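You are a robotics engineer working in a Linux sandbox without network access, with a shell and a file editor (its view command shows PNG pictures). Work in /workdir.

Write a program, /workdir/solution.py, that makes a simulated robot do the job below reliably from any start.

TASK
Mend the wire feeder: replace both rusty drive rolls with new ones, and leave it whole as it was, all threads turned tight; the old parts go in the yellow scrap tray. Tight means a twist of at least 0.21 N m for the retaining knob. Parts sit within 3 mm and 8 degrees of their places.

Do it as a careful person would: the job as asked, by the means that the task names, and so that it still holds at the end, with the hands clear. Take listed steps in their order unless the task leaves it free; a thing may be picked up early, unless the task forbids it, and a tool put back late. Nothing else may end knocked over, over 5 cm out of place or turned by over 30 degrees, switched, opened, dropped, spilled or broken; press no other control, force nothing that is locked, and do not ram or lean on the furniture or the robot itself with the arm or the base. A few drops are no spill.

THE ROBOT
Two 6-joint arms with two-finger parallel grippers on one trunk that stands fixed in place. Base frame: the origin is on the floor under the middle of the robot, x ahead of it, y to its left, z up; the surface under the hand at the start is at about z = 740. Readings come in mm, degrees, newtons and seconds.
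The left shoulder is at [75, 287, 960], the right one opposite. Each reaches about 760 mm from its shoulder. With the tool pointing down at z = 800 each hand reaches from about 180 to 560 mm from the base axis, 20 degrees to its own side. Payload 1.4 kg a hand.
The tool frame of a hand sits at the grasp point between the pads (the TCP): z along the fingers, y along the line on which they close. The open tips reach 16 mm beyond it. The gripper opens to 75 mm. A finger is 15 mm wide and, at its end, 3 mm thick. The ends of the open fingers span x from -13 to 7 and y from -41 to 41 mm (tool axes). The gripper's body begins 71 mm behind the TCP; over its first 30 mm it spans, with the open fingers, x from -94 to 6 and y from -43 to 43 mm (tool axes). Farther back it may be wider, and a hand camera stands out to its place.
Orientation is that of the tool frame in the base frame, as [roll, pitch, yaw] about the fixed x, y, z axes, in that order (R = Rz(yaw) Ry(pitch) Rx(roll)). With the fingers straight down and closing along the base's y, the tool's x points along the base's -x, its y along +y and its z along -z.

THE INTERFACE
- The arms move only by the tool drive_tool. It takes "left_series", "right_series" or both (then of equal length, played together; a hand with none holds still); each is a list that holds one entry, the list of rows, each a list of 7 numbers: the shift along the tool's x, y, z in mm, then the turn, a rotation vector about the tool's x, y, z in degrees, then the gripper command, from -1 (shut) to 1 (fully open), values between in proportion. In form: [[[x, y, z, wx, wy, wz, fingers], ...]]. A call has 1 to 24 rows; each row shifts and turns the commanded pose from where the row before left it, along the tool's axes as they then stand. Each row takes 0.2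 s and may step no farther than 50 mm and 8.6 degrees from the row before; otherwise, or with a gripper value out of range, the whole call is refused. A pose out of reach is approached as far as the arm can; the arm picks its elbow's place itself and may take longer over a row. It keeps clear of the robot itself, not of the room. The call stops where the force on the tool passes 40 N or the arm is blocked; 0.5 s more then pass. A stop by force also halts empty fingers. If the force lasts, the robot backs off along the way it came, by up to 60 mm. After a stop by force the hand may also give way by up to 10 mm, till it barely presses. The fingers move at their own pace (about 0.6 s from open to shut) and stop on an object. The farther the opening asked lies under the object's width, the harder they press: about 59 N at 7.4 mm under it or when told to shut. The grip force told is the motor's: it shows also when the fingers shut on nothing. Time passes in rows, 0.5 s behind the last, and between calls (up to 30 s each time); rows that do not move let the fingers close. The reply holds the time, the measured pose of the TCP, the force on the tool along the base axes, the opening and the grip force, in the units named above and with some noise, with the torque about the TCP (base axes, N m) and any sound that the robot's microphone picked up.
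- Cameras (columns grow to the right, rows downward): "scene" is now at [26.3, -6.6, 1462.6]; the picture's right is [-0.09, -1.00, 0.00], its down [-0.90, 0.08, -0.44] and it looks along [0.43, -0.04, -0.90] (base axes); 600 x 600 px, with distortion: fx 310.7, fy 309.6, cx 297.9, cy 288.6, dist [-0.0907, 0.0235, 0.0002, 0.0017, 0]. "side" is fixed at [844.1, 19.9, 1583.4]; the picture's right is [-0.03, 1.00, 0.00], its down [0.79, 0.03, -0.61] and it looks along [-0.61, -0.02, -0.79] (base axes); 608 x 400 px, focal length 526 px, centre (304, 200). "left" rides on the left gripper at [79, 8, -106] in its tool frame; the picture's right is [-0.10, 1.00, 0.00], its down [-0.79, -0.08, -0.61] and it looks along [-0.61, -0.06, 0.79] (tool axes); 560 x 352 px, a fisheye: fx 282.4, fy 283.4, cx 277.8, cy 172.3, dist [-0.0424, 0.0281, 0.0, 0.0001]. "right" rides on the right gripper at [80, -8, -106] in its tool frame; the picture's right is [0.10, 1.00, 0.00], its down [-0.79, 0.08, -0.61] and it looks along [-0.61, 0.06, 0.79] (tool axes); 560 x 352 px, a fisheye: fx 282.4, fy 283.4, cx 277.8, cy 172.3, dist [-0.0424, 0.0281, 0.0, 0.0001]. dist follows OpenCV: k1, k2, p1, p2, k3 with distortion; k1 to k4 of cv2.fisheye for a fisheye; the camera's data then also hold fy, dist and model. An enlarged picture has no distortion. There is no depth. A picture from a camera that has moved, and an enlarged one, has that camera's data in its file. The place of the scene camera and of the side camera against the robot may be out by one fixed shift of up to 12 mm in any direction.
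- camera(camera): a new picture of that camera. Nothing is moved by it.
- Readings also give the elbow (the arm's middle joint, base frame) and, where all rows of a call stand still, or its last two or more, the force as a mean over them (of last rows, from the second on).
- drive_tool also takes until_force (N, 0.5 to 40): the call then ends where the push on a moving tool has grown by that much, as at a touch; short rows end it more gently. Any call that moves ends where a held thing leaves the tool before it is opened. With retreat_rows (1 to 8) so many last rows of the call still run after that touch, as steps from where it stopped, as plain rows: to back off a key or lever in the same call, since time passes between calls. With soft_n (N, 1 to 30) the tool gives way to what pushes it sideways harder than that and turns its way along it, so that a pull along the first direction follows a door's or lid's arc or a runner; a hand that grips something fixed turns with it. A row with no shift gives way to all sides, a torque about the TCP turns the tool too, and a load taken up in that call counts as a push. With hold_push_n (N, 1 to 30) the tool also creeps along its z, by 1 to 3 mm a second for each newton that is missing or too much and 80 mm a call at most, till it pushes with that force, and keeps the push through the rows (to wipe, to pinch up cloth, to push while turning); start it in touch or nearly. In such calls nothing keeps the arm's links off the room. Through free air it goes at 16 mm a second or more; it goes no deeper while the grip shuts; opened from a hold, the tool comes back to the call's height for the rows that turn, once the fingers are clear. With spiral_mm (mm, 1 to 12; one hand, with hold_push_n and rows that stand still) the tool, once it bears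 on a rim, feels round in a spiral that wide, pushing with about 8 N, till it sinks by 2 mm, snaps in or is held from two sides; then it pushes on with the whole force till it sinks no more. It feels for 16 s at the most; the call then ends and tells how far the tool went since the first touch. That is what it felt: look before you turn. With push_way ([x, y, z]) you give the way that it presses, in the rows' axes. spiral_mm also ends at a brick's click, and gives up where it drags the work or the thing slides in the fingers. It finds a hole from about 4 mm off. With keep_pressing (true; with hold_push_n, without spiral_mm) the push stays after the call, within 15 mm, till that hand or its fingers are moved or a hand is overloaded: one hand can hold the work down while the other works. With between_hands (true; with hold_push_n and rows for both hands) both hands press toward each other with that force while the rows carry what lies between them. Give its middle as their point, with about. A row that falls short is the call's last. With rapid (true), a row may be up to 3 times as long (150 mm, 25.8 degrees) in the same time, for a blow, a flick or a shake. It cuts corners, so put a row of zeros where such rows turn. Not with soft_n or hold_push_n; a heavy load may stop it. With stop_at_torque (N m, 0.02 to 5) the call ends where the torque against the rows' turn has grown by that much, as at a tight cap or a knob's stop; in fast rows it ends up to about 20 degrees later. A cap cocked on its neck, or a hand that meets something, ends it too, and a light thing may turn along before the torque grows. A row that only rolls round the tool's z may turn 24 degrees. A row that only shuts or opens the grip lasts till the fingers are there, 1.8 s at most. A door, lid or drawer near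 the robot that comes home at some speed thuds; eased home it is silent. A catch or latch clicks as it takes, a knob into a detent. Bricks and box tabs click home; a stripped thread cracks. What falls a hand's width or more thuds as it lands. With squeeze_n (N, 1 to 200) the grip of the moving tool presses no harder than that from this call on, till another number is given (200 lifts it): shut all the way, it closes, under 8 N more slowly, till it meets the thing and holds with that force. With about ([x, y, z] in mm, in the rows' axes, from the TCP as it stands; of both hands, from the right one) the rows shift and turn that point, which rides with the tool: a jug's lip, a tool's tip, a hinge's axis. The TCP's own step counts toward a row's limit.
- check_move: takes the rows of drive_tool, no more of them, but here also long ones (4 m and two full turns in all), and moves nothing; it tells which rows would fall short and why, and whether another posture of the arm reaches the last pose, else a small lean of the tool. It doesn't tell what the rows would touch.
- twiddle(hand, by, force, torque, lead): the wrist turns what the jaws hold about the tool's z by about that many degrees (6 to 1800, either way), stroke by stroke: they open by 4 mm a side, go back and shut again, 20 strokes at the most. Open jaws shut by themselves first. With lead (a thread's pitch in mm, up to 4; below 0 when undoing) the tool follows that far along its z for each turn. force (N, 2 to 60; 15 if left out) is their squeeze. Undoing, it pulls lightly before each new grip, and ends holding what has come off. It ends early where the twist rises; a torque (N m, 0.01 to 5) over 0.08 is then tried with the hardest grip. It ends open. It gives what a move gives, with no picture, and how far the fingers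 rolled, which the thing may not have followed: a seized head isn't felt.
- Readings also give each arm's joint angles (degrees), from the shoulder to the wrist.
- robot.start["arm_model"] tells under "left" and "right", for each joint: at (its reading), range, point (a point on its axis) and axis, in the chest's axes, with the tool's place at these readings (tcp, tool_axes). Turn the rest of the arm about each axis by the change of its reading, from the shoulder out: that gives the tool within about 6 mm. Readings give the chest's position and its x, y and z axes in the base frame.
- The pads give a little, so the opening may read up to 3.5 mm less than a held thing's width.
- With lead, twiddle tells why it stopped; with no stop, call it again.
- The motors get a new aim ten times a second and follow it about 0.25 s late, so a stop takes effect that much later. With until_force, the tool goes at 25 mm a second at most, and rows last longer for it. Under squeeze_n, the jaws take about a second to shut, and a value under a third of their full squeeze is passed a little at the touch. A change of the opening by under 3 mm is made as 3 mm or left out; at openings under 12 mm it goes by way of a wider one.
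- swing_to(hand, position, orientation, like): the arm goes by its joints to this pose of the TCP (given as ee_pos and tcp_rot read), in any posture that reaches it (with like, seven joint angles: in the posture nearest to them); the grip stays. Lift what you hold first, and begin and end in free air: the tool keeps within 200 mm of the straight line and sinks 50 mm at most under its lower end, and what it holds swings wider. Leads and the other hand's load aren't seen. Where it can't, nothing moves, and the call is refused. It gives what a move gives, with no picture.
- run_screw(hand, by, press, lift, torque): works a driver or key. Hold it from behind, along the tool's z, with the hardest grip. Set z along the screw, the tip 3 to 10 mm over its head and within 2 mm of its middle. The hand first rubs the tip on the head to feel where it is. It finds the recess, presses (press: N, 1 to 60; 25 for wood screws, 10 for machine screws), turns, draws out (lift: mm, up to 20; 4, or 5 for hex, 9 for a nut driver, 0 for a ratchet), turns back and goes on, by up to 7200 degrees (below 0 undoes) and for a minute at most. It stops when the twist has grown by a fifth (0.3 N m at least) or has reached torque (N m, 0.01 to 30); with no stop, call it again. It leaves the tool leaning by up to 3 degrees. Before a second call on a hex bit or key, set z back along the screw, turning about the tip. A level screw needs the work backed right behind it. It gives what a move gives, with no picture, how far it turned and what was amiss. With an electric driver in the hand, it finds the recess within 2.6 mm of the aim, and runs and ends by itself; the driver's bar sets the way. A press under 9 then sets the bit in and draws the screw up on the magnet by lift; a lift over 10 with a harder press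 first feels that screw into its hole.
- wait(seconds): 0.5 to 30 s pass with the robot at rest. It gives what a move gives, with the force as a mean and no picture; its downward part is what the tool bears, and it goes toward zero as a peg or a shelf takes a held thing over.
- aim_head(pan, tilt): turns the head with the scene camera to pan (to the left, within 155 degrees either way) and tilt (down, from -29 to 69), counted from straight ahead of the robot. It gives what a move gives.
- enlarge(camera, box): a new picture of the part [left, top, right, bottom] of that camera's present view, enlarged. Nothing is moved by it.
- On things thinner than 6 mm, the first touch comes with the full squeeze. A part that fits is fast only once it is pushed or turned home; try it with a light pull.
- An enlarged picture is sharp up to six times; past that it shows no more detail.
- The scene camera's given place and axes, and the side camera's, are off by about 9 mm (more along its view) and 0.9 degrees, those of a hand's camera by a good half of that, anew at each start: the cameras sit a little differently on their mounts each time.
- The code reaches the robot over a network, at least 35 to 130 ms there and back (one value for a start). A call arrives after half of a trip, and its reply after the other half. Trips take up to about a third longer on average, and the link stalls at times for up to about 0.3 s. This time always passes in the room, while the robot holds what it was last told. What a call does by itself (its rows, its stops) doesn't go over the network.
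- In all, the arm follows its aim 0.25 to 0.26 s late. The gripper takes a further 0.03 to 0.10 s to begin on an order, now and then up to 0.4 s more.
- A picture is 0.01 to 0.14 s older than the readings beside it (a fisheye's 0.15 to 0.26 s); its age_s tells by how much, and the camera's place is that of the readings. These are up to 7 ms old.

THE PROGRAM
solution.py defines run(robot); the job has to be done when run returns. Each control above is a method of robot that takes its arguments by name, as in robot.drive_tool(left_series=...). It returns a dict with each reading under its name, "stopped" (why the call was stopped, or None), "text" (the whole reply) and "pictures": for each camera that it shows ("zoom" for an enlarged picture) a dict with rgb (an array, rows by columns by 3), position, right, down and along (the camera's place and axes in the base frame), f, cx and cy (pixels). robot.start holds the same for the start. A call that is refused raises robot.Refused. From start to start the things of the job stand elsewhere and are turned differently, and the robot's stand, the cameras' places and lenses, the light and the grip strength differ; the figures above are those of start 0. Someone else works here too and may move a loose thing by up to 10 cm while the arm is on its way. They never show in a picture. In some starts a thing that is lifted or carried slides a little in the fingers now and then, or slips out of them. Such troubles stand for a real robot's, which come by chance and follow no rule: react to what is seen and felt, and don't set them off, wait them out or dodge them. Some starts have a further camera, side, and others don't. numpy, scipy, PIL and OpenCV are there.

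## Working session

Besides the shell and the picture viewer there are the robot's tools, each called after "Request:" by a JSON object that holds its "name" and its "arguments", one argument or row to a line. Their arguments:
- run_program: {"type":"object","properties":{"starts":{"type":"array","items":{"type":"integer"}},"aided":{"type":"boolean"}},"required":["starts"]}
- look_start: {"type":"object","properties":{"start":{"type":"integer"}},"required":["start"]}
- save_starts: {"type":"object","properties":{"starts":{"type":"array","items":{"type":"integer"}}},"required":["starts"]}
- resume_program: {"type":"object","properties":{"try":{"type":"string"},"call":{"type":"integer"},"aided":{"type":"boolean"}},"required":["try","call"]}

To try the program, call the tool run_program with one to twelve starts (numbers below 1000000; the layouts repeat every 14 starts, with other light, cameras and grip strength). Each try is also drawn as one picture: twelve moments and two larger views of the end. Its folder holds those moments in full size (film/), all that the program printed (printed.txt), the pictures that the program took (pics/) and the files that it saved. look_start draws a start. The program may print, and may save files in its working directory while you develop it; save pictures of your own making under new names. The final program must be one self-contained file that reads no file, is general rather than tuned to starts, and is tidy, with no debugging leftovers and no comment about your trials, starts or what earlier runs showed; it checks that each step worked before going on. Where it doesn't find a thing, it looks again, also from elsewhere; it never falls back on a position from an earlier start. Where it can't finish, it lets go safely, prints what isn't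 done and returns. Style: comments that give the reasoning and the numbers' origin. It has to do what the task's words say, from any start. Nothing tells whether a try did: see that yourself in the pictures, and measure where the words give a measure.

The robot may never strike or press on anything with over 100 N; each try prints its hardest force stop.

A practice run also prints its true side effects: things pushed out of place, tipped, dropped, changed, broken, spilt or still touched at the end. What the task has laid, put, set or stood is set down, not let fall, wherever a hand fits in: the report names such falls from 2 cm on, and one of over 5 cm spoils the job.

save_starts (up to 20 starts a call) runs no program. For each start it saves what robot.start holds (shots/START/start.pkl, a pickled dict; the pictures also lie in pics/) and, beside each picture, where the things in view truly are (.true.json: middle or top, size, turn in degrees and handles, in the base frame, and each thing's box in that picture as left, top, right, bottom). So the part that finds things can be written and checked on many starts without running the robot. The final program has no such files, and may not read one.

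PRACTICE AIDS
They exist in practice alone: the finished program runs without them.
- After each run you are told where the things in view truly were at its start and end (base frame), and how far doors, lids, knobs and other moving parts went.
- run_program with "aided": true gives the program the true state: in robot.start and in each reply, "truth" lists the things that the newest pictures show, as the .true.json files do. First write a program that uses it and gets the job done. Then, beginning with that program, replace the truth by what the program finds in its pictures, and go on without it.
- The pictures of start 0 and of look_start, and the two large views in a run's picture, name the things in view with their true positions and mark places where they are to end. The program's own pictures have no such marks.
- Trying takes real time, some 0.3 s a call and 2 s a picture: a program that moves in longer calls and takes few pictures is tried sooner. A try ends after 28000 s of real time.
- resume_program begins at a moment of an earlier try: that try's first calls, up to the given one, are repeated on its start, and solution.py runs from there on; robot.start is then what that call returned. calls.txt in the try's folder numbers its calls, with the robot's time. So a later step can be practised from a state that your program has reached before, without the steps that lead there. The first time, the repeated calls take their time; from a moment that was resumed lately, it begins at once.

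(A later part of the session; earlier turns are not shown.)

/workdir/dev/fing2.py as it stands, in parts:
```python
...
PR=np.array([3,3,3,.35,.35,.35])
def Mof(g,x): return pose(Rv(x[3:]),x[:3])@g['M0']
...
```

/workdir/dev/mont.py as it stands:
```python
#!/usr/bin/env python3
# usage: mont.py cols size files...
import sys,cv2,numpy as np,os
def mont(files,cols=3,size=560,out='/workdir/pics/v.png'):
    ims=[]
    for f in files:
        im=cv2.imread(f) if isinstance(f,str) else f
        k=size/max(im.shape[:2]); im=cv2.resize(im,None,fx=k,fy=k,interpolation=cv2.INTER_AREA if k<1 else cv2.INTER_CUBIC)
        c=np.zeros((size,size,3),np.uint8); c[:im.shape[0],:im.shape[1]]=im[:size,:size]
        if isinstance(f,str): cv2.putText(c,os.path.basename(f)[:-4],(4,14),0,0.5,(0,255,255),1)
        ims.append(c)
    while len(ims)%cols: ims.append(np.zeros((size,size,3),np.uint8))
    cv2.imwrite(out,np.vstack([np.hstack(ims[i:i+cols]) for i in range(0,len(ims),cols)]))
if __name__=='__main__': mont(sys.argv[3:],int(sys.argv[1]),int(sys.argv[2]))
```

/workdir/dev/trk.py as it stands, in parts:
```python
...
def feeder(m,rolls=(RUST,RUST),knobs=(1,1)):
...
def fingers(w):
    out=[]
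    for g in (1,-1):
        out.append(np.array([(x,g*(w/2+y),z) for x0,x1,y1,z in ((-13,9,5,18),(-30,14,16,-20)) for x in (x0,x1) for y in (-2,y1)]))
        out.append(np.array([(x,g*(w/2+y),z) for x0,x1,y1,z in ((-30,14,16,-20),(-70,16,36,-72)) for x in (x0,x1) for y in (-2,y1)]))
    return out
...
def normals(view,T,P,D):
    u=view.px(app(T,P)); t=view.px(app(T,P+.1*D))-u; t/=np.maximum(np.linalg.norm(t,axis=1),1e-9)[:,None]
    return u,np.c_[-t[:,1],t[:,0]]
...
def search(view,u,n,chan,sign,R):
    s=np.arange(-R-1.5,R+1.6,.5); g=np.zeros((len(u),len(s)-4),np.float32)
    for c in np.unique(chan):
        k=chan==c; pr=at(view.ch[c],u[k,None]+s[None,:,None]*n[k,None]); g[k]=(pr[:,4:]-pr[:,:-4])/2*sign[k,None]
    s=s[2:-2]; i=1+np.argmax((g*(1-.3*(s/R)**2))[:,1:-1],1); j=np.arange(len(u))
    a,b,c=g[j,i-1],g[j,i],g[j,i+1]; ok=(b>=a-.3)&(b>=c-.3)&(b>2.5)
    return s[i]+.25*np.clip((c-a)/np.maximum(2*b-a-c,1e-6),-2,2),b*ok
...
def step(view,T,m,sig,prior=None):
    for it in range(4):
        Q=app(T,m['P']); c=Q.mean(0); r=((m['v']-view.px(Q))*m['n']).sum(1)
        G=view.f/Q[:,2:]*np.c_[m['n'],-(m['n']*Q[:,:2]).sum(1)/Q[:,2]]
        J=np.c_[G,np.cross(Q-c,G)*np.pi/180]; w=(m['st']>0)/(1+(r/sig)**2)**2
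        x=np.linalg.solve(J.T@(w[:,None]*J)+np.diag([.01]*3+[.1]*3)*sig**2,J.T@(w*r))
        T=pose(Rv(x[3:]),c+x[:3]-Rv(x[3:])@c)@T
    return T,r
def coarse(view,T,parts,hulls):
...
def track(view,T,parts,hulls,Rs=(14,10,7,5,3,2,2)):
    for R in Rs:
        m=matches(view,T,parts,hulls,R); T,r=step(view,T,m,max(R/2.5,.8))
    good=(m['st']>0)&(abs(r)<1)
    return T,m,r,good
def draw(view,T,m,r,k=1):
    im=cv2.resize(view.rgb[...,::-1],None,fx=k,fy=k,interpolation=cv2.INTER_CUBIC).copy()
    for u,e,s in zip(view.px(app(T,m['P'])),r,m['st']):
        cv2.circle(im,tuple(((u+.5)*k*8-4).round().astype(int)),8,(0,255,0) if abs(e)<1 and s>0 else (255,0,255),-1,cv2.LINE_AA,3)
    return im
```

View /workdir/pics/v.png

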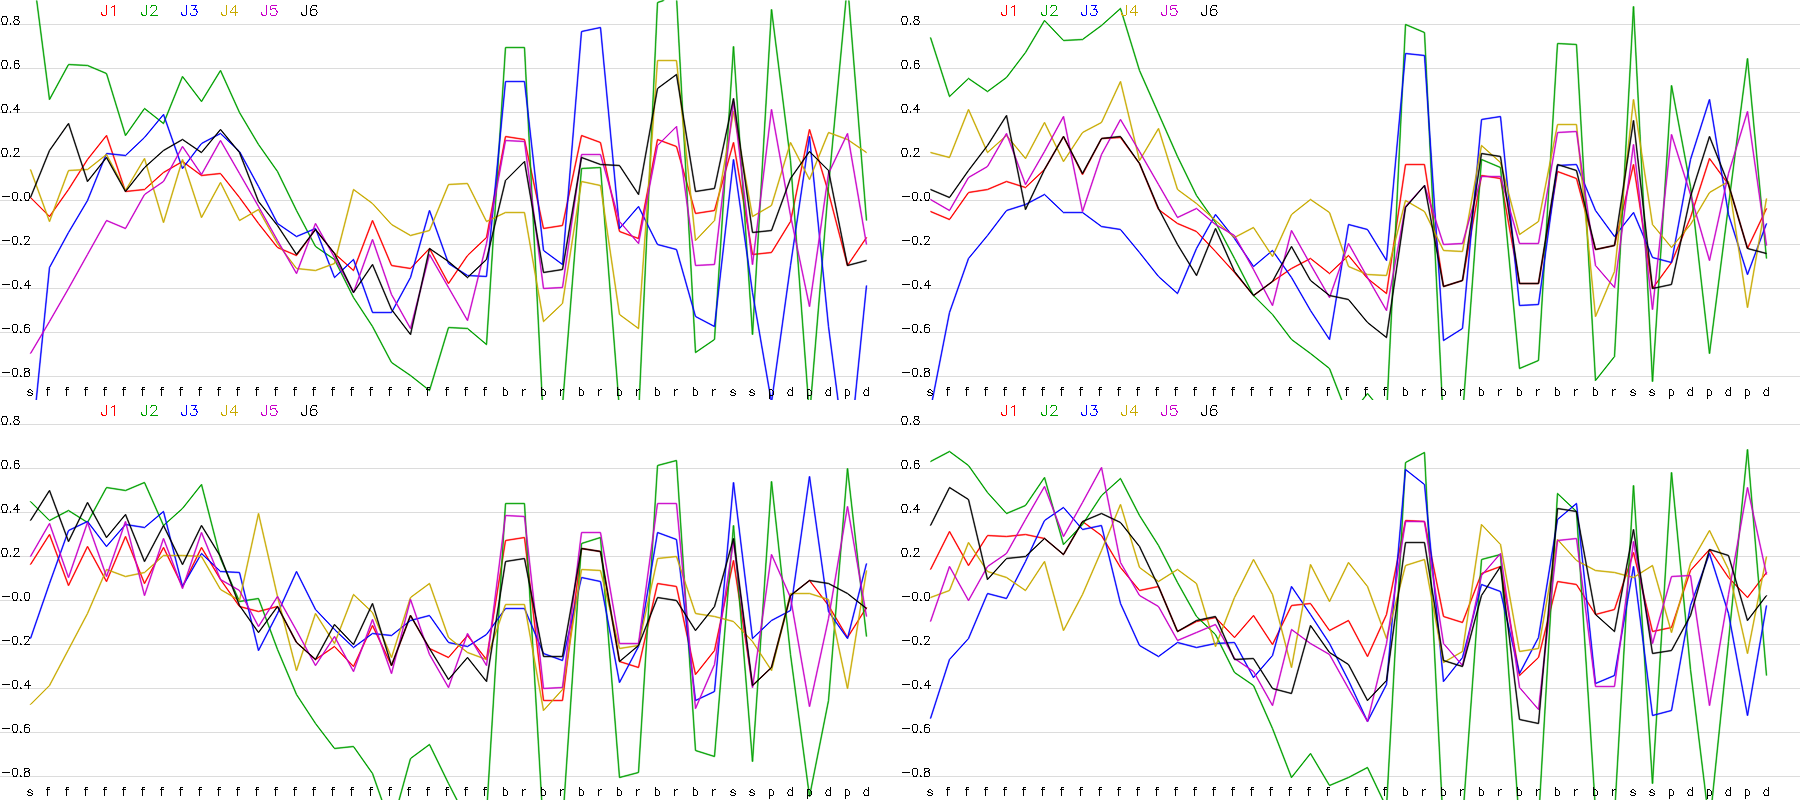

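```bash
cd /workdir; python3 dev/fing2.py 2>/dev/null | head -1; mkdir -p src; cat > src/10_geometry.py <<'EOF'
import cv2
import numpy as np
from scipy.spatial.transform import Rotation

inv = np.linalg.inv
norm = np.linalg.norm


class GiveUp(Exception):
    """A step could not be done, in spite of its retries."""


# ---------------------------------------------------------------- geometry
# Poses are 4 x 4 matrices; lengths are in mm and angles in degrees.

def rot(vector):
    return Rotation.from_rotvec(np.radians(vector)).as_matrix()


def rotvec(R):
    return np.degrees(Rotation.from_matrix(R).as_rotvec())


def pose(R=np.eye(3), p=(0, 0, 0)):
    T = np.eye(4)
    T[:3, :3], T[:3, 3] = R, p
    return T


def shift(x=0.0, y=0.0, z=0.0):
    return pose(p=(x, y, z))


def spin(angle):
    return pose(rot((0, 0, angle)))


def apply(T, points):
    return np.asarray(points, float) @ T[:3, :3].T + T[:3, 3]


def gap(A, B):
    """The shift and the turn, in base axes, that take pose A to pose B."""
    return np.r_[B[:3, 3] - A[:3, 3], rotvec(B[:3, :3] @ A[:3, :3].T)]


def nudged(T, step):
    """The inverse of gap: T, shifted and turned about its own origin."""
    return pose(rot(step[3:]) @ T[:3, :3], T[:3, 3] + step[:3])


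def wrap(angle, period=360.0):
    return (angle + period / 2) % period - period / 2


def heading(T):
    return np.degrees(np.arctan2(T[1, 0], T[0, 0]))


def lean(T):
    """The angle between a pose's z axis and the vertical."""
    return np.degrees(np.arccos(np.clip(T[2, 2], -1, 1)))


def aim(yaw, tilt):
    """A tool orientation. At (0, 0) the fingers point down and the hand's camera
    is on the robot's side; tilt swings the tips away from the camera's side
    about the closing axis, so the pads stay upright."""
    return pose(rot((0, 0, yaw)) @ rot((0, -tilt, 0)) @ np.diag([-1.0, 1, -1]))


def circle(x, y, radius, n=48, phase=0.0):
    a = np.radians(phase) + np.arange(n) * 2 * np.pi / n
    return np.c_[x + radius * np.cos(a), y + radius * np.sin(a)]


def rect(x0, x1, y0, y1):
    y0, y1 = sorted((y0, y1))
    return np.array([[x0, y0], [x1, y0], [x1, y1], [x0, y1]], float)


def raised(outline, z):
    return np.c_[outline, np.full(len(outline), float(z))]


EOF
cat > dev/v1.py <<'EOF'
import pickle
np.set_printoptions(precision=2,suppress=True,linewidth=200)
class View:
    def __init__(s,pic):
        s.rgb=np.asarray(pic['rgb']); s.f=pic['f']; s.c=np.array([pic['cx'],pic['cy']])-0.5
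        U,_,Vt=np.linalg.svd(np.array([pic['right'],pic['down'],pic['along']],float).T)
        s.T=pose(U@Vt,pic['position']); im=cv2.GaussianBlur(s.rgb.astype(np.float32),(0,0),0.8)
        s.ch=[im[...,1],im[...,0]-im[...,1],im[...,0]]; s.h,s.w=im.shape[:2]
    def px(s,Q): return s.c+s.f*Q[...,:2]/np.maximum(Q[...,2:],1)
def raw_px(lens,Q):
    Q=np.asarray(Q,float).reshape(-1,3)
    K=np.array([[lens['f'],0,lens['cx']],[0,lens.get('fy',lens['f']),lens['cy']],[0,0,1]]); z=np.zeros(3)
    if lens.get('model')=='fisheye': return cv2.fisheye.projectPoints(Q[None],z,z,K,np.array(lens['dist'],float))[0].reshape(-1,2)
    return cv2.projectPoints(Q,z,z,K,np.array(lens.get('dist',[0]*5),float))[0].reshape(-1,2)
LOG=[]
def zoom(robot,cam,Q,size):
    lens=robot.start['pictures'][cam]; h,w=lens['rgb'].shape[:2]
    u=np.clip(raw_px(lens,Q)[0],size/2,[w-size/2,h-size/2])
    r=robot.enlarge(camera=cam,box=[int(round(x)) for x in (*(u-size/2),*(u+size/2))])
    v=View(r['pictures']['zoom']); v.truth=r.get('truth'); v.pic=r['pictures']['zoom']
    return v
FN=np.array([[-47.66, 1.96, -32.0], [-17.89, -0.04, 0.83], [-5.44, 0.0, 14.88], [4.74, 0.0, 14.82], [5.59, 2.57, 15.47], [5.66, 7.49, -12.58],[5.6,20.68,-44]])+[.3,0,.5]
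def fsamples(w):
    P=[];D=[]
    for g in (1,-1):
        for a,n in enumerate((16,10,6,2,16,16)):
            t=(np.arange(n)+.5)/n*.8+.1
            p=FN[a]+t[:,None]*(FN[a+1]-FN[a]); d=np.tile(FN[a+1]-FN[a],(n,1))
            p[:,1]=g*(p[:,1]+w/2); d[:,1]*=g
            P.append(p); D.append(-g*d/np.linalg.norm(d,axis=1)[:,None])
    return np.vstack(P),np.vstack(D)
class Kin:
    use=[0,1,3,4,5,6]
    def __init__(s,start,side):
        m=start['arm_model'][side]; use=s.use; c=np.array(start['chest position'])
        s.q0=np.array(m['at'])[use]; s.lim=np.array(m['range'])[use]; s.pt=np.array(m['point'])[use]+c; s.ax=np.array(m['axis'])[use]
        s.ax/=np.linalg.norm(s.ax,axis=1)[:,None]
        U,_,Vt=np.linalg.svd(np.array(m['tool_axes']).T); s.T0=pose(U@Vt,np.array(m['tcp'])+c)
    def fk(s,q):
        T=np.eye(4); J=[]
        for R,a,p in zip(rot(s.ax*(q-s.q0)[:,None]),s.ax,s.pt):
            J.append((T[:3,:3]@a,apply(T,p))); T=T@pose(R,p-R@p)
        T=T@s.T0; A=np.array([j[0] for j in J]); Pt=np.array([j[1] for j in J])
        return T,np.c_[np.cross(A,T[:3,3]-Pt)*np.pi/180,A].T
    def ik(s,T,q):
        q=np.array(q,float)
        for i in range(30):
            F,J=s.fk(q); e=gap(F,T)
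            if abs(e).max()<1e-3: break
            q+=np.clip(np.linalg.solve(J.T@J+1e-4*np.eye(6),J.T@e),-15,15)
        return q
BAND=np.array([.22,.65,.35,.2,.28,.28])
class Hand:
    def __init__(s,robot,side):
        s.robot=robot; s.side=side; s.kin=Kin(robot.start,side); s.err=np.zeros(9); s.cov=np.diag([1.,1,1,2,2,2,8,8,5])**2
        s.local=np.zeros(6); s.take(robot.start); s.cmd=s.read.copy(); s.g=1.0
        s.mount=inv(s.read)@View(robot.start['pictures'][side]).T
    def take(s,r):
        k=s.side; s.r=r
        s.read=pose(Rotation.from_euler('xyz',r[k+'_tcp_rot'],degrees=True).as_matrix(),r[k+'_ee_pos'])
        s.q=s.kin.ik(s.read,np.array(r[k+'_joint angles'])[Kin.use]); s.F=np.array(r[k+'_ft_force']); s.tq=np.array(r[k+'_ft_torque']); s.w=r[k+'_width']; s.gf=r[k+'_grasp_force']
    def model(s,q): return shift(*s.err[6:])@s.kin.fk(q+s.err[:6])[0]
    @property
    def now(s): return nudged(s.model(s.q),s.local)
    def joints(s,T): return s.kin.ik(shift(*-s.err[6:])@nudged(T,-s.local),s.q+s.err[:6])-s.err[:6]
    def learn(s,T):
        s.cov+=np.diag([.05]*6+[.3]*3)**2
        H=np.c_[s.kin.fk(s.q+s.err[:6])[1],np.eye(6)[:,:3]]
        K=s.cov@H.T@inv(H@s.cov@H.T+np.diag([.8]*3+[.25]*3)**2)
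        s.err+=K@gap(s.model(s.q),T); s.cov-=K@H@s.cov; s.local=gap(s.model(s.q),T)
    def play(s,way,**kw):
        rows=[]; T=s.cmd
        for W,g in way:
            D=inv(T)@W; rows.append([*map(float,D[:3,3]),*map(float,rotvec(D[:3,:3])),float(g)]); T=W
        for i in range(0,len(rows),24):
            r=s.robot.drive_tool(**{s.side+'_series':[rows[i:i+24]]},**kw); s.take(r)
            if r['stopped']: print('STOP',r['stopped']); break
        s.cmd=T; s.g=g
        return r
    def line(s,A,B,step=30,turn=7):
        d=gap(A,B); n=max(1,int(np.ceil(max(norm(d[:3])/step,norm(d[3:])/turn))))
        return [nudged(A,d*(i+1)/n) for i in range(n)]
    def move(s,T,g=None,step=30,turn=7,rest=0,lead=True,**kw):
        q=s.joints(T); 
        if lead: q=q+BAND*np.clip((q-s.q)/.3,-1,1)
        g=s.g if g is None else g; way=s.line(s.cmd,s.kin.fk(q)[0],step,turn)
        return s.play([(W,g) for W in way+way[-1:]*rest],**kw)
    def grip(s,w,n=1,**kw): return s.play([(s.cmd,np.clip(w/37.5-1,-1,1))]*n,**kw)
    def settle(s,T,tol=.6,ztol=1.,n=8):
        push=np.zeros(6)
        for i in range(n):
            e=gap(s.now,T)
            if norm(e[:2])<tol and abs(e[2])<ztol and norm(e[3:])<1: break
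            dq=s.joints(T)-s.q; sg=np.sign(dq)*(abs(dq)>.06); q0=s.q
            push=np.where(push*sg>0,push,0)
            s.play([(s.kin.fk(s.q+dq+sg*BAND*.85+push)[0],s.g)])
            push=np.where(abs(s.q-q0)<.05,push+sg*.1,0)
        e=gap(s.now,T); print('   settle',i,e); return e
    def show(s,tag=''):
        print(f'{tag:8s} t={s.r["time"]:.1f} now',s.now[:3,3],'cmd-read',gap(s.read,s.cmd),'F',s.F,'T',s.tq,'w',s.w,s.gf,s.r['stopped'] or '')
    def view(s,point=(0,0,-5),size=260,tag=''):
        v=zoom(s.robot,s.side,apply(inv(s.mount),point),size); v.M=inv(s.mount)
        LOG.append(dict(tag=tag,side=s.side,pic=v.pic,now=s.now,mount=s.mount,w=s.w,q=s.q,truth=v.truth)); return v
    def calibrate(s):
        vs=[]
        for w in (68,36):
            s.grip(w,3); vs.append((zoom(s.robot,s.side,[0,.14,1],200),s.w))
        M0=inv(s.mount); x=np.zeros(6); PR=np.array([4,4,7,.35,.35,.35]); Mof=lambda x:pose(rot(x[3:]),x[:3])@M0
        for R in [45,40,30,20,15,10,8,6,4,3,2,2]:
            sig=max(R/2.5,.6); H=np.diag(1/PR**2); b=-x/PR**2; rs=[]
            for v,w in vs:
                P,D=fsamples(w); u,n=normals(v,Mof(x),P,D); k=(u>4).all(1)&(u<555).all(1); P,u,n=P[k],u[k],n[k]
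                r,st=search(v,u,n,np.zeros(len(u),int),np.ones(len(u)),R)
                J=np.array([((v.px(apply(Mof(x+.01*e),P))-u)*n).sum(1)/.01 for e in np.eye(6)]).T
                W=(st>0)/(1+(r/sig)**2)**2/sig**2; H=H+J.T@(W[:,None]*J); b=b+J.T@(W*r); rs.append((abs(r)<1)&(st>0))
            x+=np.linalg.solve(H,b)
        s.mount=inv(Mof(x)); print('mount',s.side,x,np.concatenate(rs).mean())
    def fix(s,Tf,parts,hulls=(),wide=False,tag='',size=280,point=(-8,0,8)):
        v=s.view(point,size,tag); T=v.M@inv(s.now)@Tf; H=[apply(v.M,h) for h in [*fingers(s.w),*hulls]]
        if wide: T=coarse(v,T,parts,H)
        T,m,r,good=track(v,T,parts,H,(14,10,7,5,3,2,2) if wide else (8,6,4,3,2,2)); new=Tf@inv(T)@v.M
        print('   fix',tag,len(r),good.mean().round(2),gap(s.now,new)); s.learn(new); LOG[-1].update(now=s.now,Tf=Tf); return v
def things(t,name):
    t=t['truth'] if 'truth' in t else t; t=t['things'] if isinstance(t,dict) else t
    return [o for o in t if o['name']==name]
def tr(t,name): return [(o['centre'],o['yaw'],o['tilt']) for o in things(t,name)]
def dump(): pickle.dump(LOG,open('log.pkl','wb'))
app=apply; Rv=rot; rv=rotvec
M={'pF': -52.94, 'pB': 94.95, 'py': 105.04, 'pz': 796.86, 'pz0': 790.68, 'pinx': -20.84, 'pr0': 16.26, 'pr1': 17.92, 'pw0': 0.6, 'pw1': 0.3, 'pph': 1.77, 'gz0': 798.23, 'gz1': 804.94, 'gr0': 21.63, 'gr1': 24.12, 'gw0': 0.5, 'gw1': 0.18, 'gphL': 9.16, 'gphR': 8.89, 'cx0': 15.12, 'cx1': 26.15, 'cy': 3.81, 'cz': 820.55, 'sx0': 15.31, 'sx1': 26.22, 'sy0': 83.55, 'sy1': 100.96, 'vx': 49.02, 'vy': 88.16, 'vr': 5.04, 'vz': 811.95, 'vz0': 809.82, 'ix': 77.5, 'iy': 51.3, 'iz': 821.6, 'rr': 20.0, 'rz': 823.0, 'hr': 4.35, 'kz': 847.0}
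EOF
cat > dev/mk1.sh <<'EOF'
#!/bin/bash
cd /workdir; (cat src/10_geometry.py dev/v1.py; sed -n '/^def gear/,$p' dev/trk.py; cat $1) > solution.py
EOF
chmod +x dev/mk1.sh
cat > dev/e1.py <<'EOF'
def run(robot):
  try: go(robot)
  finally: dump()
def go(robot):
    c=np.mean([k['centre'] for k in things(robot.start,'retaining knob')],0); Tf=shift(c[0],c[1],0)
    L=Hand(robot,'left'); L.move(shift(300,330,1000)@aim(0,0)); L.move(shift(300,330,880)@aim(20,0)); L.calibrate()
    K=Tf@shift(0,34,0); A=aim(0,0)
    L.move(shift(300,330,930)@A,g=.3); L.move(K@shift(z=930)@A); L.move(K@shift(z=895)@A)
    L.fix(Tf,feeder(M),wide=True); L.move(K@shift(z=875)@A); L.fix(Tf,feeder(M)); L.move(K@shift(z=850)@A); L.fix(Tf,feeder(M))
    L.settle(K@shift(z=850)@A); L.fix(Tf,feeder(M)); L.show('pre')
    r=L.grip(0,squeeze_n=20); L.show('shut'); L.fix(Tf,feeder(M)); print(tr(r,'retaining knob'))
    for i in range(5):
        r=robot.twiddle(hand='left',by=-360,force=25,lead=-1.25); L.take(r); L.show('tw'); 
        print([l for l in r['text'].split('\n') if not l.startswith(('left_','right_','chest','head'))])
        v=L.fix(Tf,feeder(M,knobs=(1,1))); print(tr(v.truth,'retaining knob'))
        if L.gf>3: break
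EOF
dev/mk1.sh dev/e1.py
```

```text
[[-47.66, 1.96, -32.0], [-17.89, -0.04, 0.83], [-5.44, 0.0, 14.88], [4.74, 0.0, 14.82], [5.59, 2.57, 15.47], [5.66, 7.49, -12.58], [5.9, 20.41, -44.0]]
```

Request:
{"name": "run_program", "arguments": {
  "starts": [9],
  "aided": true
}}

```text
start 9: the program ran to its end; ended at 243 s after 32 calls; force stops 0; side effects: feeder worn0 is still touched; feeder knob0 is still touched; picture: runs/008_start9/film.png
truly, at the start (base frame, mm): drive roll middle [387.0, 270.0, 746.0], turned 171.0 degrees; drive roll middle [251.0, 384.0, 746.0], turned 38.0 degrees; retaining knob middle [345.0, 134.0, 835.0], turned -90.0 degrees; retaining knob middle [345.0, 66.0, 835.0], turned -90.0 degrees; rusty drive roll middle [345.0, 134.0, 817.0], turned -90.0 degrees; rusty drive roll middle [345.0, 66.0, 817.0], turned -90.0 degrees; feeder scrap top [246.0, -158.0, 744.0], turned -83.0 degrees; yellow scrap tray middle [246.0, -158.0, 755.0], turned -83.0 degrees; wire feeder leaflet middle [582.0, 7.0, 873.0], turned -105.0 degrees
truly, at the end (base frame, mm): drive roll middle [387.0, 270.0, 746.0], turned 171.0 degrees; drive roll middle [251.0, 384.0, 746.0], turned 38.0 degrees; retaining knob middle [345.0, 134.0, 841.0], turned 136.0 degrees; retaining knob middle [345.0, 66.0, 835.0], turned -90.0 degrees; rusty drive roll middle [345.0, 134.0, 818.0], turned -90.0 degrees; rusty drive roll middle [345.0, 66.0, 817.0], turned -90.0 degrees; feeder scrap top [246.0, -158.0, 744.0], turned -83.0 degrees; yellow scrap tray middle [246.0, -158.0, 755.0], turned -83.0 degrees; wire feeder leaflet middle [582.0, 7.0, 873.0], turned -105.0 degrees
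mount left [ 0.16  2.36  2.13  0.21 -0.2   0.04] 0.970954356846473
   fix  395 0.76 [-1.64 -1.85  0.63 -0.97 -1.28 -4.11]
   fix  373 0.75 [-0.24 -0.83 -0.1  -0.24 -0.06 -0.35]
   fix  306 0.66 [-0.39  0.12 -0.29  0.09  0.92  0.15]
   settle 5 [ 0.3  -0.13  0.39 -0.02  0.03  0.1 ]
   fix  308 0.65 [ 0.62  1.73 -0.71  0.3   0.35  0.36]
pre      t=15.3 now [345.32 135.85 848.89] cmd-read [ 2.05 -0.99  3.81 -0.39 -0.71  0.1 ] F [ 1.3 -0.5 -0.6] T [ 0.    0.02 -0.01] w 49.0 0.1 
shut     t=17.6 now [346.31 134.95 849.  ] cmd-read [ 1.05 -0.09  3.71  0.01 -0.68 -0.1 ] F [ 0.6 -0.7 -0.8] T [-0.09 -0.03  0.02] w 28.5 16.1 
   fix  336 0.61 [-0.6  -0.6   0.69 -0.43 -0.76 -0.21]
[([345.0, 134.0, 835.0], -90.0, 0), ([345.0, 66.0, 835.0], -90.0, 0)]
tw       t=55.5 now [345.39 134.42 846.83] cmd-read [ 1.45 -0.19  6.61  0.03  0.52  1.7 ] F [ 0.  -0.1  0.2] T [0.03 0.   0.01] w 44.6 0.1 
['time: 55.5', 'fingers rolled: -360.0', 'strokes: 3']
   fix  311 0.55 [-0.22  0.1  -0.07 -0.03 -0.23  0.2 ]
[([345.0, 134.0, 836.0], -92.0, 0), ([345.0, 66.0, 835.0], -90.0, 0)]
tw       t=100.7 now [346.13 134.49 844.16] cmd-read [ 0.55 -0.19  9.21  0.02  0.92  3.21] F [ 0.4 -0.8  0.4] T [-0.01  0.04  0.03] w 66.7 0.0 
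['time: 100.7', 'fingers rolled: -360.0', 'strokes: 3']
   fix  286 0.54 [-0.19  0.29  0.05 -0.18  0.13 -0.14]
[([345.0, 134.0, 837.0], -94.0, 0), ([345.0, 66.0, 835.0], -90.0, 0)]
tw       t=146.3 now [346.   134.33 842.65] cmd-read [ 0.55  0.21 10.81 -0.4   2.11  5.3 ] F [ 1.2 -0.3 -0.8] T [-0.02  0.01  0.04] w 66.7 0.1 
['time: 146.3', 'fingers rolled: -360.0', 'strokes: 3']
   fix  271 0.47 [ 0.33 -0.2  -0.05  0.33  0.35  0.25]
[([345.0, 134.0, 839.0], -98.0, 0), ([345.0, 66.0, 835.0], -90.0, 0)]
tw       t=196.3 now [350.51 133.86 840.75] cmd-read [-3.45  0.51 12.71  2.94  2.25  7.38] F [ 0.  -0.4  1. ] T [-0.01 -0.01 -0.01] w 66.7 0.0 
['time: 196.3', 'fingers rolled: -360.0', 'strokes: 3']
   fix  265 0.54 [ 0.18 -0.17 -0.16 -0.02  0.26 -0.39]
[([345.0, 134.0, 840.0], -122.0, 0), ([345.0, 66.0, 835.0], -90.0, 0)]
tw       t=242.9 now [341.25 136.29 839.73] cmd-read [  7.35  -5.59  12.61   3.69  -5.73 111.5 ] F [ 0.   0.3 -0.3] T [0.1  0.25 0.02] w 31.4 21.4 the grip shut on nothing
['time: 242.9', 'fingers rolled: -250.0', 'strokes: 2', 'stopped: the grip shut on nothing']
   fix  199 0.7 [ 2.27 -1.31 -0.9  -0.03 -0.16  0.01]
[([345.0, 134.0, 841.0], 136.0, 0), ([345.0, 66.0, 835.0], -90.0, 0)]
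```

```bash
cd /workdir; cat > dev/lib.py <<'EOF'
import sys,os,glob; sys.path.insert(0,'/workdir/dev')
from mont import mont
src=open('/workdir/src/10_geometry.py').read()+open('/workdir/dev/v1.py').read(); t=open('/workdir/dev/trk.py').read(); exec(src+t[t.index('def gear'):])
EOF
cat > dev/t3.py <<'EOF'
from lib import *
lg=pickle.load(open('/workdir/runs/008_start9/log.pkl','rb')); ims=[]
for l in [lg[i] for i in (1,2,3,4,8,9)]:
    v=View(l['pic']); v.M=inv(l['mount']); T=v.M@inv(l['now'])@l['Tf']; H=[apply(v.M,h) for h in fingers(l['w'])]
    T,m,r,good=track(v,T,feeder(M),H,(2,)); ims.append(draw(v,T,m,r))
mont(ims,3,620)
EOF
cd dev; python3 t3.py
```

```text
(no output)
```

View /workdir/pics/v.png

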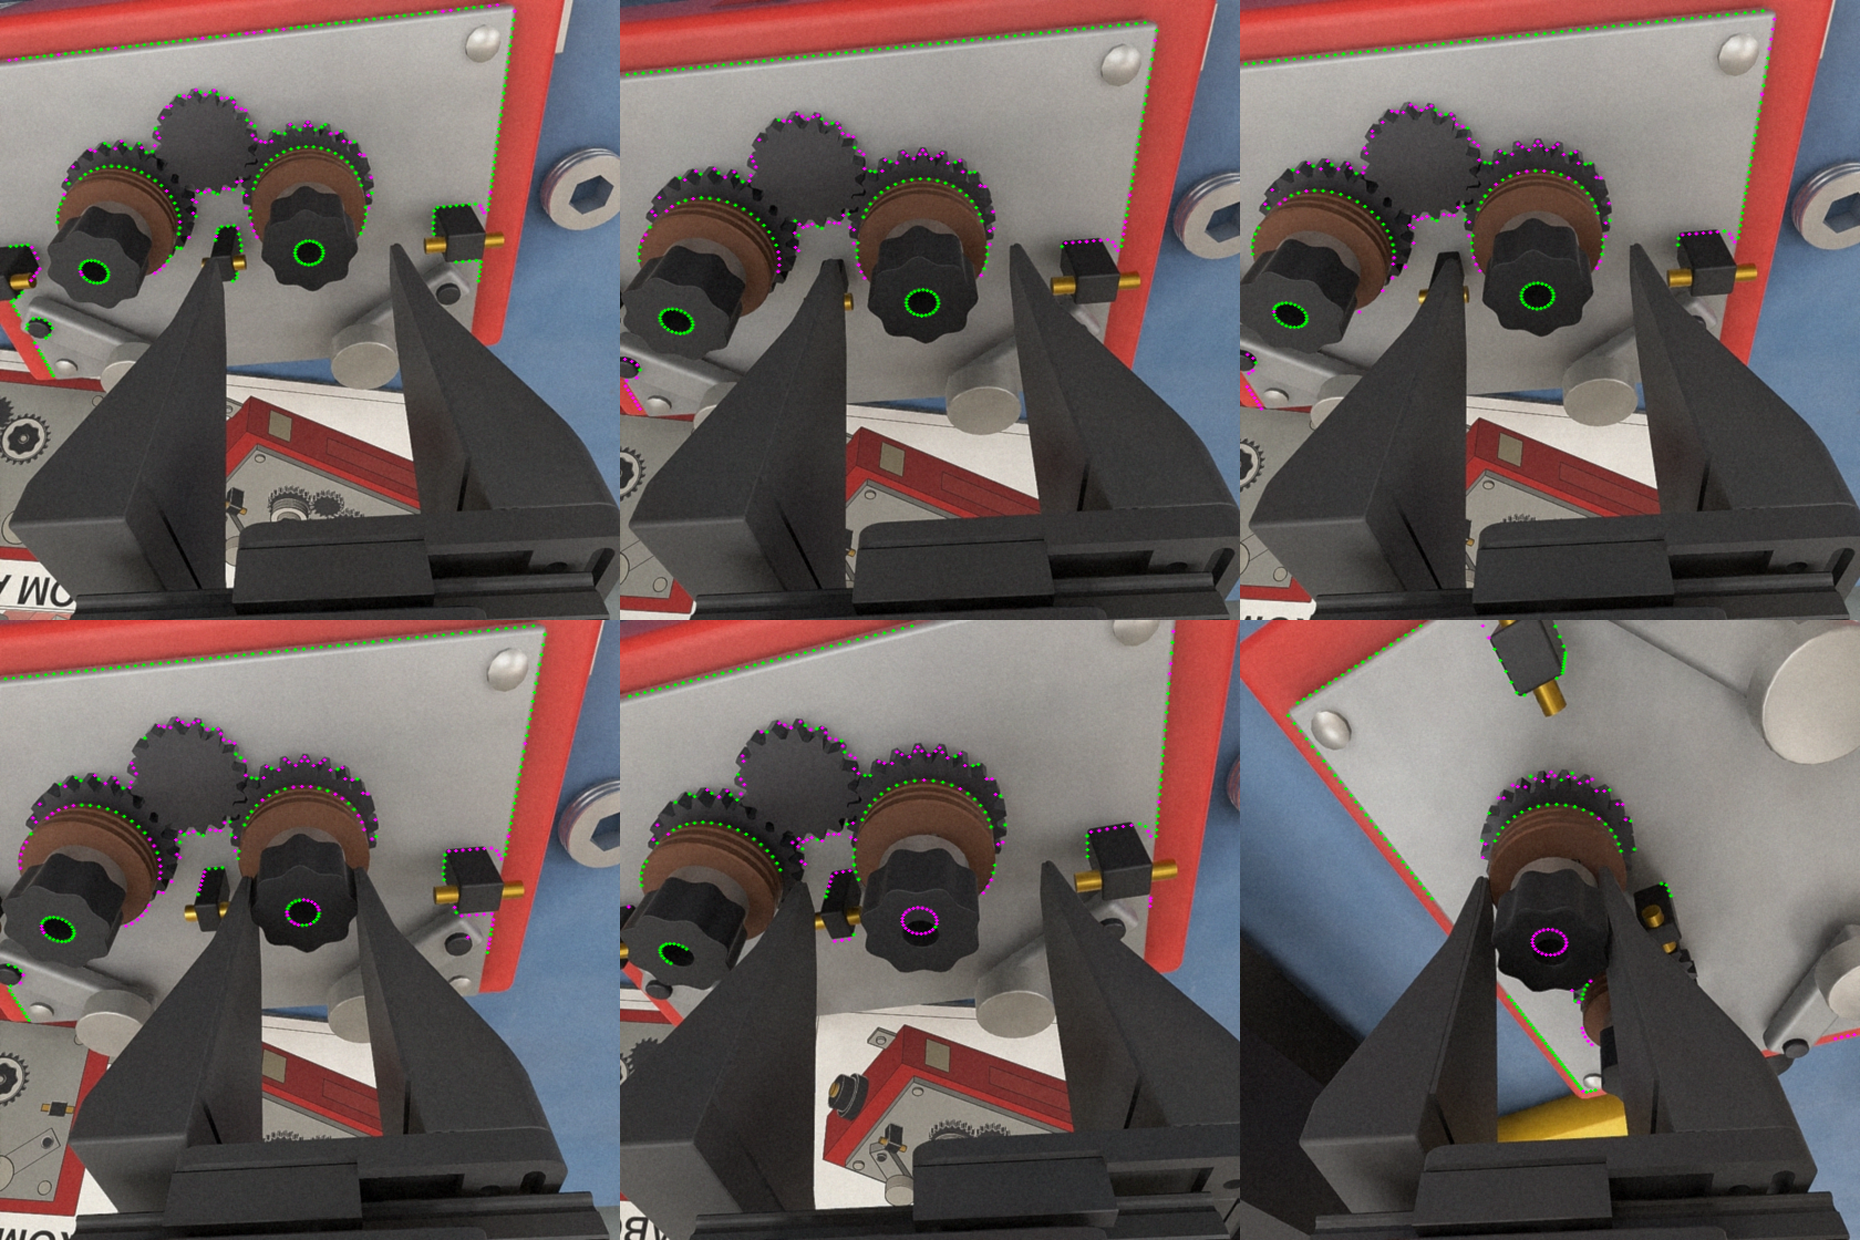

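```bash
cd /workdir; python3 - <<'EOF'
s=open('dev/v1.py').read()
s=s.replace("""u=np.clip(raw_px(lens,Q)[0],size/2,[w-size/2,h-size/2])
    r=robot.enlarge(camera=cam,box=[int(round(x)) for x in (*(u-size/2),*(u+size/2))])""","""u=np.clip(raw_px(lens,Q)[0],[size/2,size/4],[w-size/2,h-size/4]); hs=np.array([size/2,size/4])
    r=robot.enlarge(camera=cam,box=[int(round(x)) for x in (*(u-hs),*(u+hs))])""")
s=s.replace("point=(-8,0,8)):","point=(20,0,30)):")
open('dev/v1.py','w').write(s)
EOF
cat > dev/e2.py <<'EOF'
def run(robot):
  try: go(robot)
  finally: dump()
GK=shift(3,0,-8); GR=shift(1.5,0,-10.5)
def arc(L,K,a0,a1,z0,z1,tilt,g):
    n=int(np.ceil(abs(a1-a0)/8)); return [(L.kin.fk(L.joints(K@shift(z=z0+(z1-z0)*i/n)@aim(a0+(a1-a0)*i/n,tilt)@GK))[0],g) for i in range(1,n+1)]
def go(robot):
    c=np.mean([k['centre'] for k in things(robot.start,'retaining knob')],0); Tf=shift(c[0],c[1],0)
    L=Hand(robot,'left'); L.move(shift(300,330,1000)@aim(0,0)); L.move(shift(300,330,880)@aim(20,0)); L.calibrate()
    L.move(shift(300,330,930)@aim(0,0),g=.2)
    rolls=[RUST,RUST]; knobs=[1,1]
    for k,g,tilt in ((0,1,10),(1,-1,20)):
        K=Tf@shift(0,34*g,0); A=aim(-22.5,tilt)
        L.move(K@shift(z=900)@A@GK,g=.2); L.fix(Tf,feeder(M,rolls,knobs),wide=True); L.move(K@shift(z=865)@A@GK); L.fix(Tf,feeder(M,rolls,knobs))
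        z=840; a0,a1=-22.5-67.5,-22.5+67.5
        L.play(arc(L,K,-22.5,a0,865,860,tilt,.1))
        for i in range(24):
            L.move(K@shift(z=z)@aim(a0,tilt)@GK,lead=False); p0=(L.now@inv(GK))[:3,3]-K[:3,3]
            r=L.play([(L.cmd,-1)]+arc(L,K,a0,a1,z,z+7,tilt,-1),squeeze_n=25); p1=(L.now@inv(GK))[:3,3]-K[:3,3]
            w=L.w;F=L.F;tq=L.tq; lag=gap(L.read,L.cmd)
            t=zoom(robot,'left',[0,0,1],100).truth if i%2 or i>12 else None
            print(i,p0,p1,'w',w,L.gf,F,tq,lag,tr(t,'retaining knob')[k] if t else '')
            if p1[2]-p0[2]>3.5 and i>8:
                L.move(K@shift(z=z+14)@aim(a1,tilt)@GK); p2=(L.now@inv(GK))[2,3]; print('  pull',p2,L.F)
                if p2>z+8: break
            z+=1.25*135/360
            L.play([(L.cmd,.1)]+arc(L,K,a1,a0,z,z,tilt,.1))
        L.move(K@shift(z=875)@aim(a1,tilt)@GK); L.move(K@shift(z=875)@A@GK); knobs[k]=0
        v=L.view((0,0,5),100,'heldknob'); print(tr(v.truth,'retaining knob'),(L.now@inv(GK))[:3,3]); L.fix(Tf,feeder(M,rolls,knobs),tag='heldknob')
        P=Tf@shift(-30,74*g,0)
        L.move(P@shift(z=875)@A@GK); L.move(P@shift(z=822)@A@GK,step=15); L.show('abv'); L.move(P@shift(z=810)@A@GK,step=4); L.show('dn'); L.grip(44); L.move(P@shift(z=875)@A@GK)
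        v=L.view((20,0,60),100,'parked'); print(tr(v.truth,'retaining knob'))
        L.move(K@shift(z=875)@A@GR,g=.45); L.move(K@shift(z=845)@A@GR); L.view((10,0,35),80,'stud'); L.fix(Tf,feeder(M,rolls,knobs),tag='stud')
        L.move(K@shift(z=817)@A@GR,step=10); L.settle(K@shift(z=817)@A@GR,1); L.grip(0); L.show('roll')
        for z in (825,835,850,880): L.move(K@shift(z=z)@A@GR,step=5); L.show('lift')
        rolls[k]=0; v=L.view((0,0,5),120,'heldroll'); print(tr(v.truth,'rusty drive roll'),(L.now@inv(GR))[:3,3])
        P=shift(300+80*k,300+40*k,0); L.move(P@shift(z=880)@aim(0,tilt)@GR); L.move(P@shift(z=760)@aim(0,tilt)@GR); L.move(P@shift(z=742)@aim(0,tilt)@GR,step=5); L.show('dn'); L.grip(55); L.move(P@shift(z=880)@aim(0,tilt)@GR)
    dump()
    for g,z,yaw,tilt in ((1,850,0,10),(1,860,-40,0),(1,850,40,10),(-1,850,0,20),(-1,850,-70,10),(-1,860,30,30),(-1,880,-20,-5)):
        K=Tf@shift(0,34*g,0); L.move(K@shift(z=880)@aim(yaw,tilt),g=1); L.move(K@shift(z=z+10)@aim(yaw,tilt))
        L.fix(Tf,feeder(M,rolls,knobs),tag='bare',size=220); L.view(apply(inv(L.now)@K,[0,0,815]),90,'shaft'); L.move(K@shift(z=880)@aim(yaw,tilt))
EOF
dev/mk1.sh dev/e2.py
```

```text
(no output)
```

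Request:
{"name": "run_program", "arguments": {
  "starts": [9],
  "aided": true
}}

```text
start 9: the program ran to its end; ended at 640 s after 309 calls; force stops 1, the hardest at 40 N; side effects: none; picture: runs/009_start9/film.png
truly, at the start (base frame, mm): drive roll middle [387.0, 270.0, 746.0], turned 171.0 degrees; drive roll middle [251.0, 384.0, 746.0], turned 38.0 degrees; retaining knob middle [345.0, 134.0, 835.0], turned -90.0 degrees; retaining knob middle [345.0, 66.0, 835.0], turned -90.0 degrees; rusty drive roll middle [345.0, 134.0, 817.0], turned -90.0 degrees; rusty drive roll middle [345.0, 66.0, 817.0], turned -90.0 degrees; feeder scrap top [246.0, -158.0, 744.0], turned -83.0 degrees; yellow scrap tray middle [246.0, -158.0, 755.0], turned -83.0 degrees; wire feeder leaflet middle [582.0, 7.0, 873.0], turned -105.0 degrees
truly, at the end (base frame, mm): 
[ -5.17  15.15 846.49] w 0.0 44.7 [-1.2  0.4  0.1] [-0.03  0.    0.02] [  5.42 -15.03  10.82   0.34   0.14   0.19] 
  pull 850.6628807329346 [-1.8  2.   0.1]
23 [ -6.8   14.37 839.34] [ -5.8   16.67 846.35] w 0.0 41.1 [-0.8  0.1  0.5] [ 0.01 -0.01 -0.03] [  6.02 -16.53  11.39   0.37  -0.13  -0.08] 
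  pull 851.1467216785924 [-0.4  0.8 -0.4]
[] [340.06  80.7  863.18]
   fix heldknob 294 0.55 [-0.71 -1.78 -0.09  0.06 -0.62 -0.19]
abv      t=580.1 now [306.23  41.77 835.5 ] cmd-read [  1.27 -11.95 -12.31   0.56   1.09   0.18] F [-4.8  1.7 16.1] T [ 0.27 -0.23  0.15] w 40.9 0.1 
dn       t=581.2 now [306.02  41.46 834.52] cmd-read [  3.36 -16.1  -20.44  -0.52   1.29   0.22] F [-6.2  2.9 21.9] T [ 0.38 -0.33  0.19] w 40.9 0.5 
[]
   fix stud 279 0.51 [ 1.12  1.2  -0.39 -0.45  0.16 -0.01]
   settle 7 [ -0.22 -13.52 -20.7   -0.83   2.11  -0.  ]
STOP stopped in row 1 (left hand): the force on the tool passed its limit at 40 N (the readings are from after the stop); the commanded pose is now the measured one
roll     t=596.6 now [350.05  88.19 831.29] cmd-read [-11.5  -24.61  -7.15  -2.61   4.65  -0.9 ] F [0.3 0.9 1. ] T [ 0.01  0.02 -0.01] w 0.0 0.0 stopped in row 1 (left hand): the force on the tool passed its limit at 40 N (the readings are from after the stop); the commanded pose is now the measured one
lift     t=597.6 now [348.39  89.72 832.8 ] cmd-read [ -9.25 -23.63  -0.66  -2.53   4.08  -0.7 ] F [0.2 0.6 0.2] T [ 0.02 -0.02 -0.01] w 0.0 0.0 
lift     t=598.7 now [345.51  90.63 840.71] cmd-read [ -6.3  -24.58   1.38  -2.93   3.48  -0.64] F [-0.1 -0.8 -0.9] T [ 0.   -0.01  0.03] w 0.0 0.1 
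lift     t=600.2 now [344.3   90.74 855.76] cmd-read [ -5.02 -24.74   1.35  -2.88   3.36  -0.7 ] F [-1.3  0.1 -0.3] T [-0.01  0.   -0.01] w 0.0 0.1 
lift     t=602.3 now [343.71  86.93 893.68] cmd-read [ -3.15 -22.08   1.4   -2.96   3.05  -0.62] F [ 1.  -0.3 -1.2] T [ 0.02 -0.02 -0.03] w 0.0 0.0 
[] [348.92  85.42 884.56]
dn       t=608.3 now [386.4  363.86 770.13] cmd-read [-13.14 -26.2  -21.7   -2.5    4.26  -0.45] F [ 0.9 -0.5  0. ] T [ 0.    0.03 -0.02] w 0.0 0.0 
   fix bare 205 0.49 [-0.5  -1.62  0.94  0.46  0.3   0.15]
   fix bare 253 0.58 [ 0.64  1.36 -0.58 -0.87 -0.06  0.05]
   fix bare 195 0.44 [-2.61 -0.63  2.48 -0.69 -0.3  -0.3 ]
   fix bare 198 0.19 [-1.23  3.07 -0.01 -1.46 -1.09 -1.64]
   fix bare 274 0.14 [ 4.6   0.19 -2.78 -0.19  2.52  0.33]
   fix bare 190 0.23 [ 0.07 -0.63 -1.1   0.75 -0.49 -0.63]
   fix bare 280 0.41 [-0.49 -2.52 -0.51  1.66 -1.1   2.  ]
```

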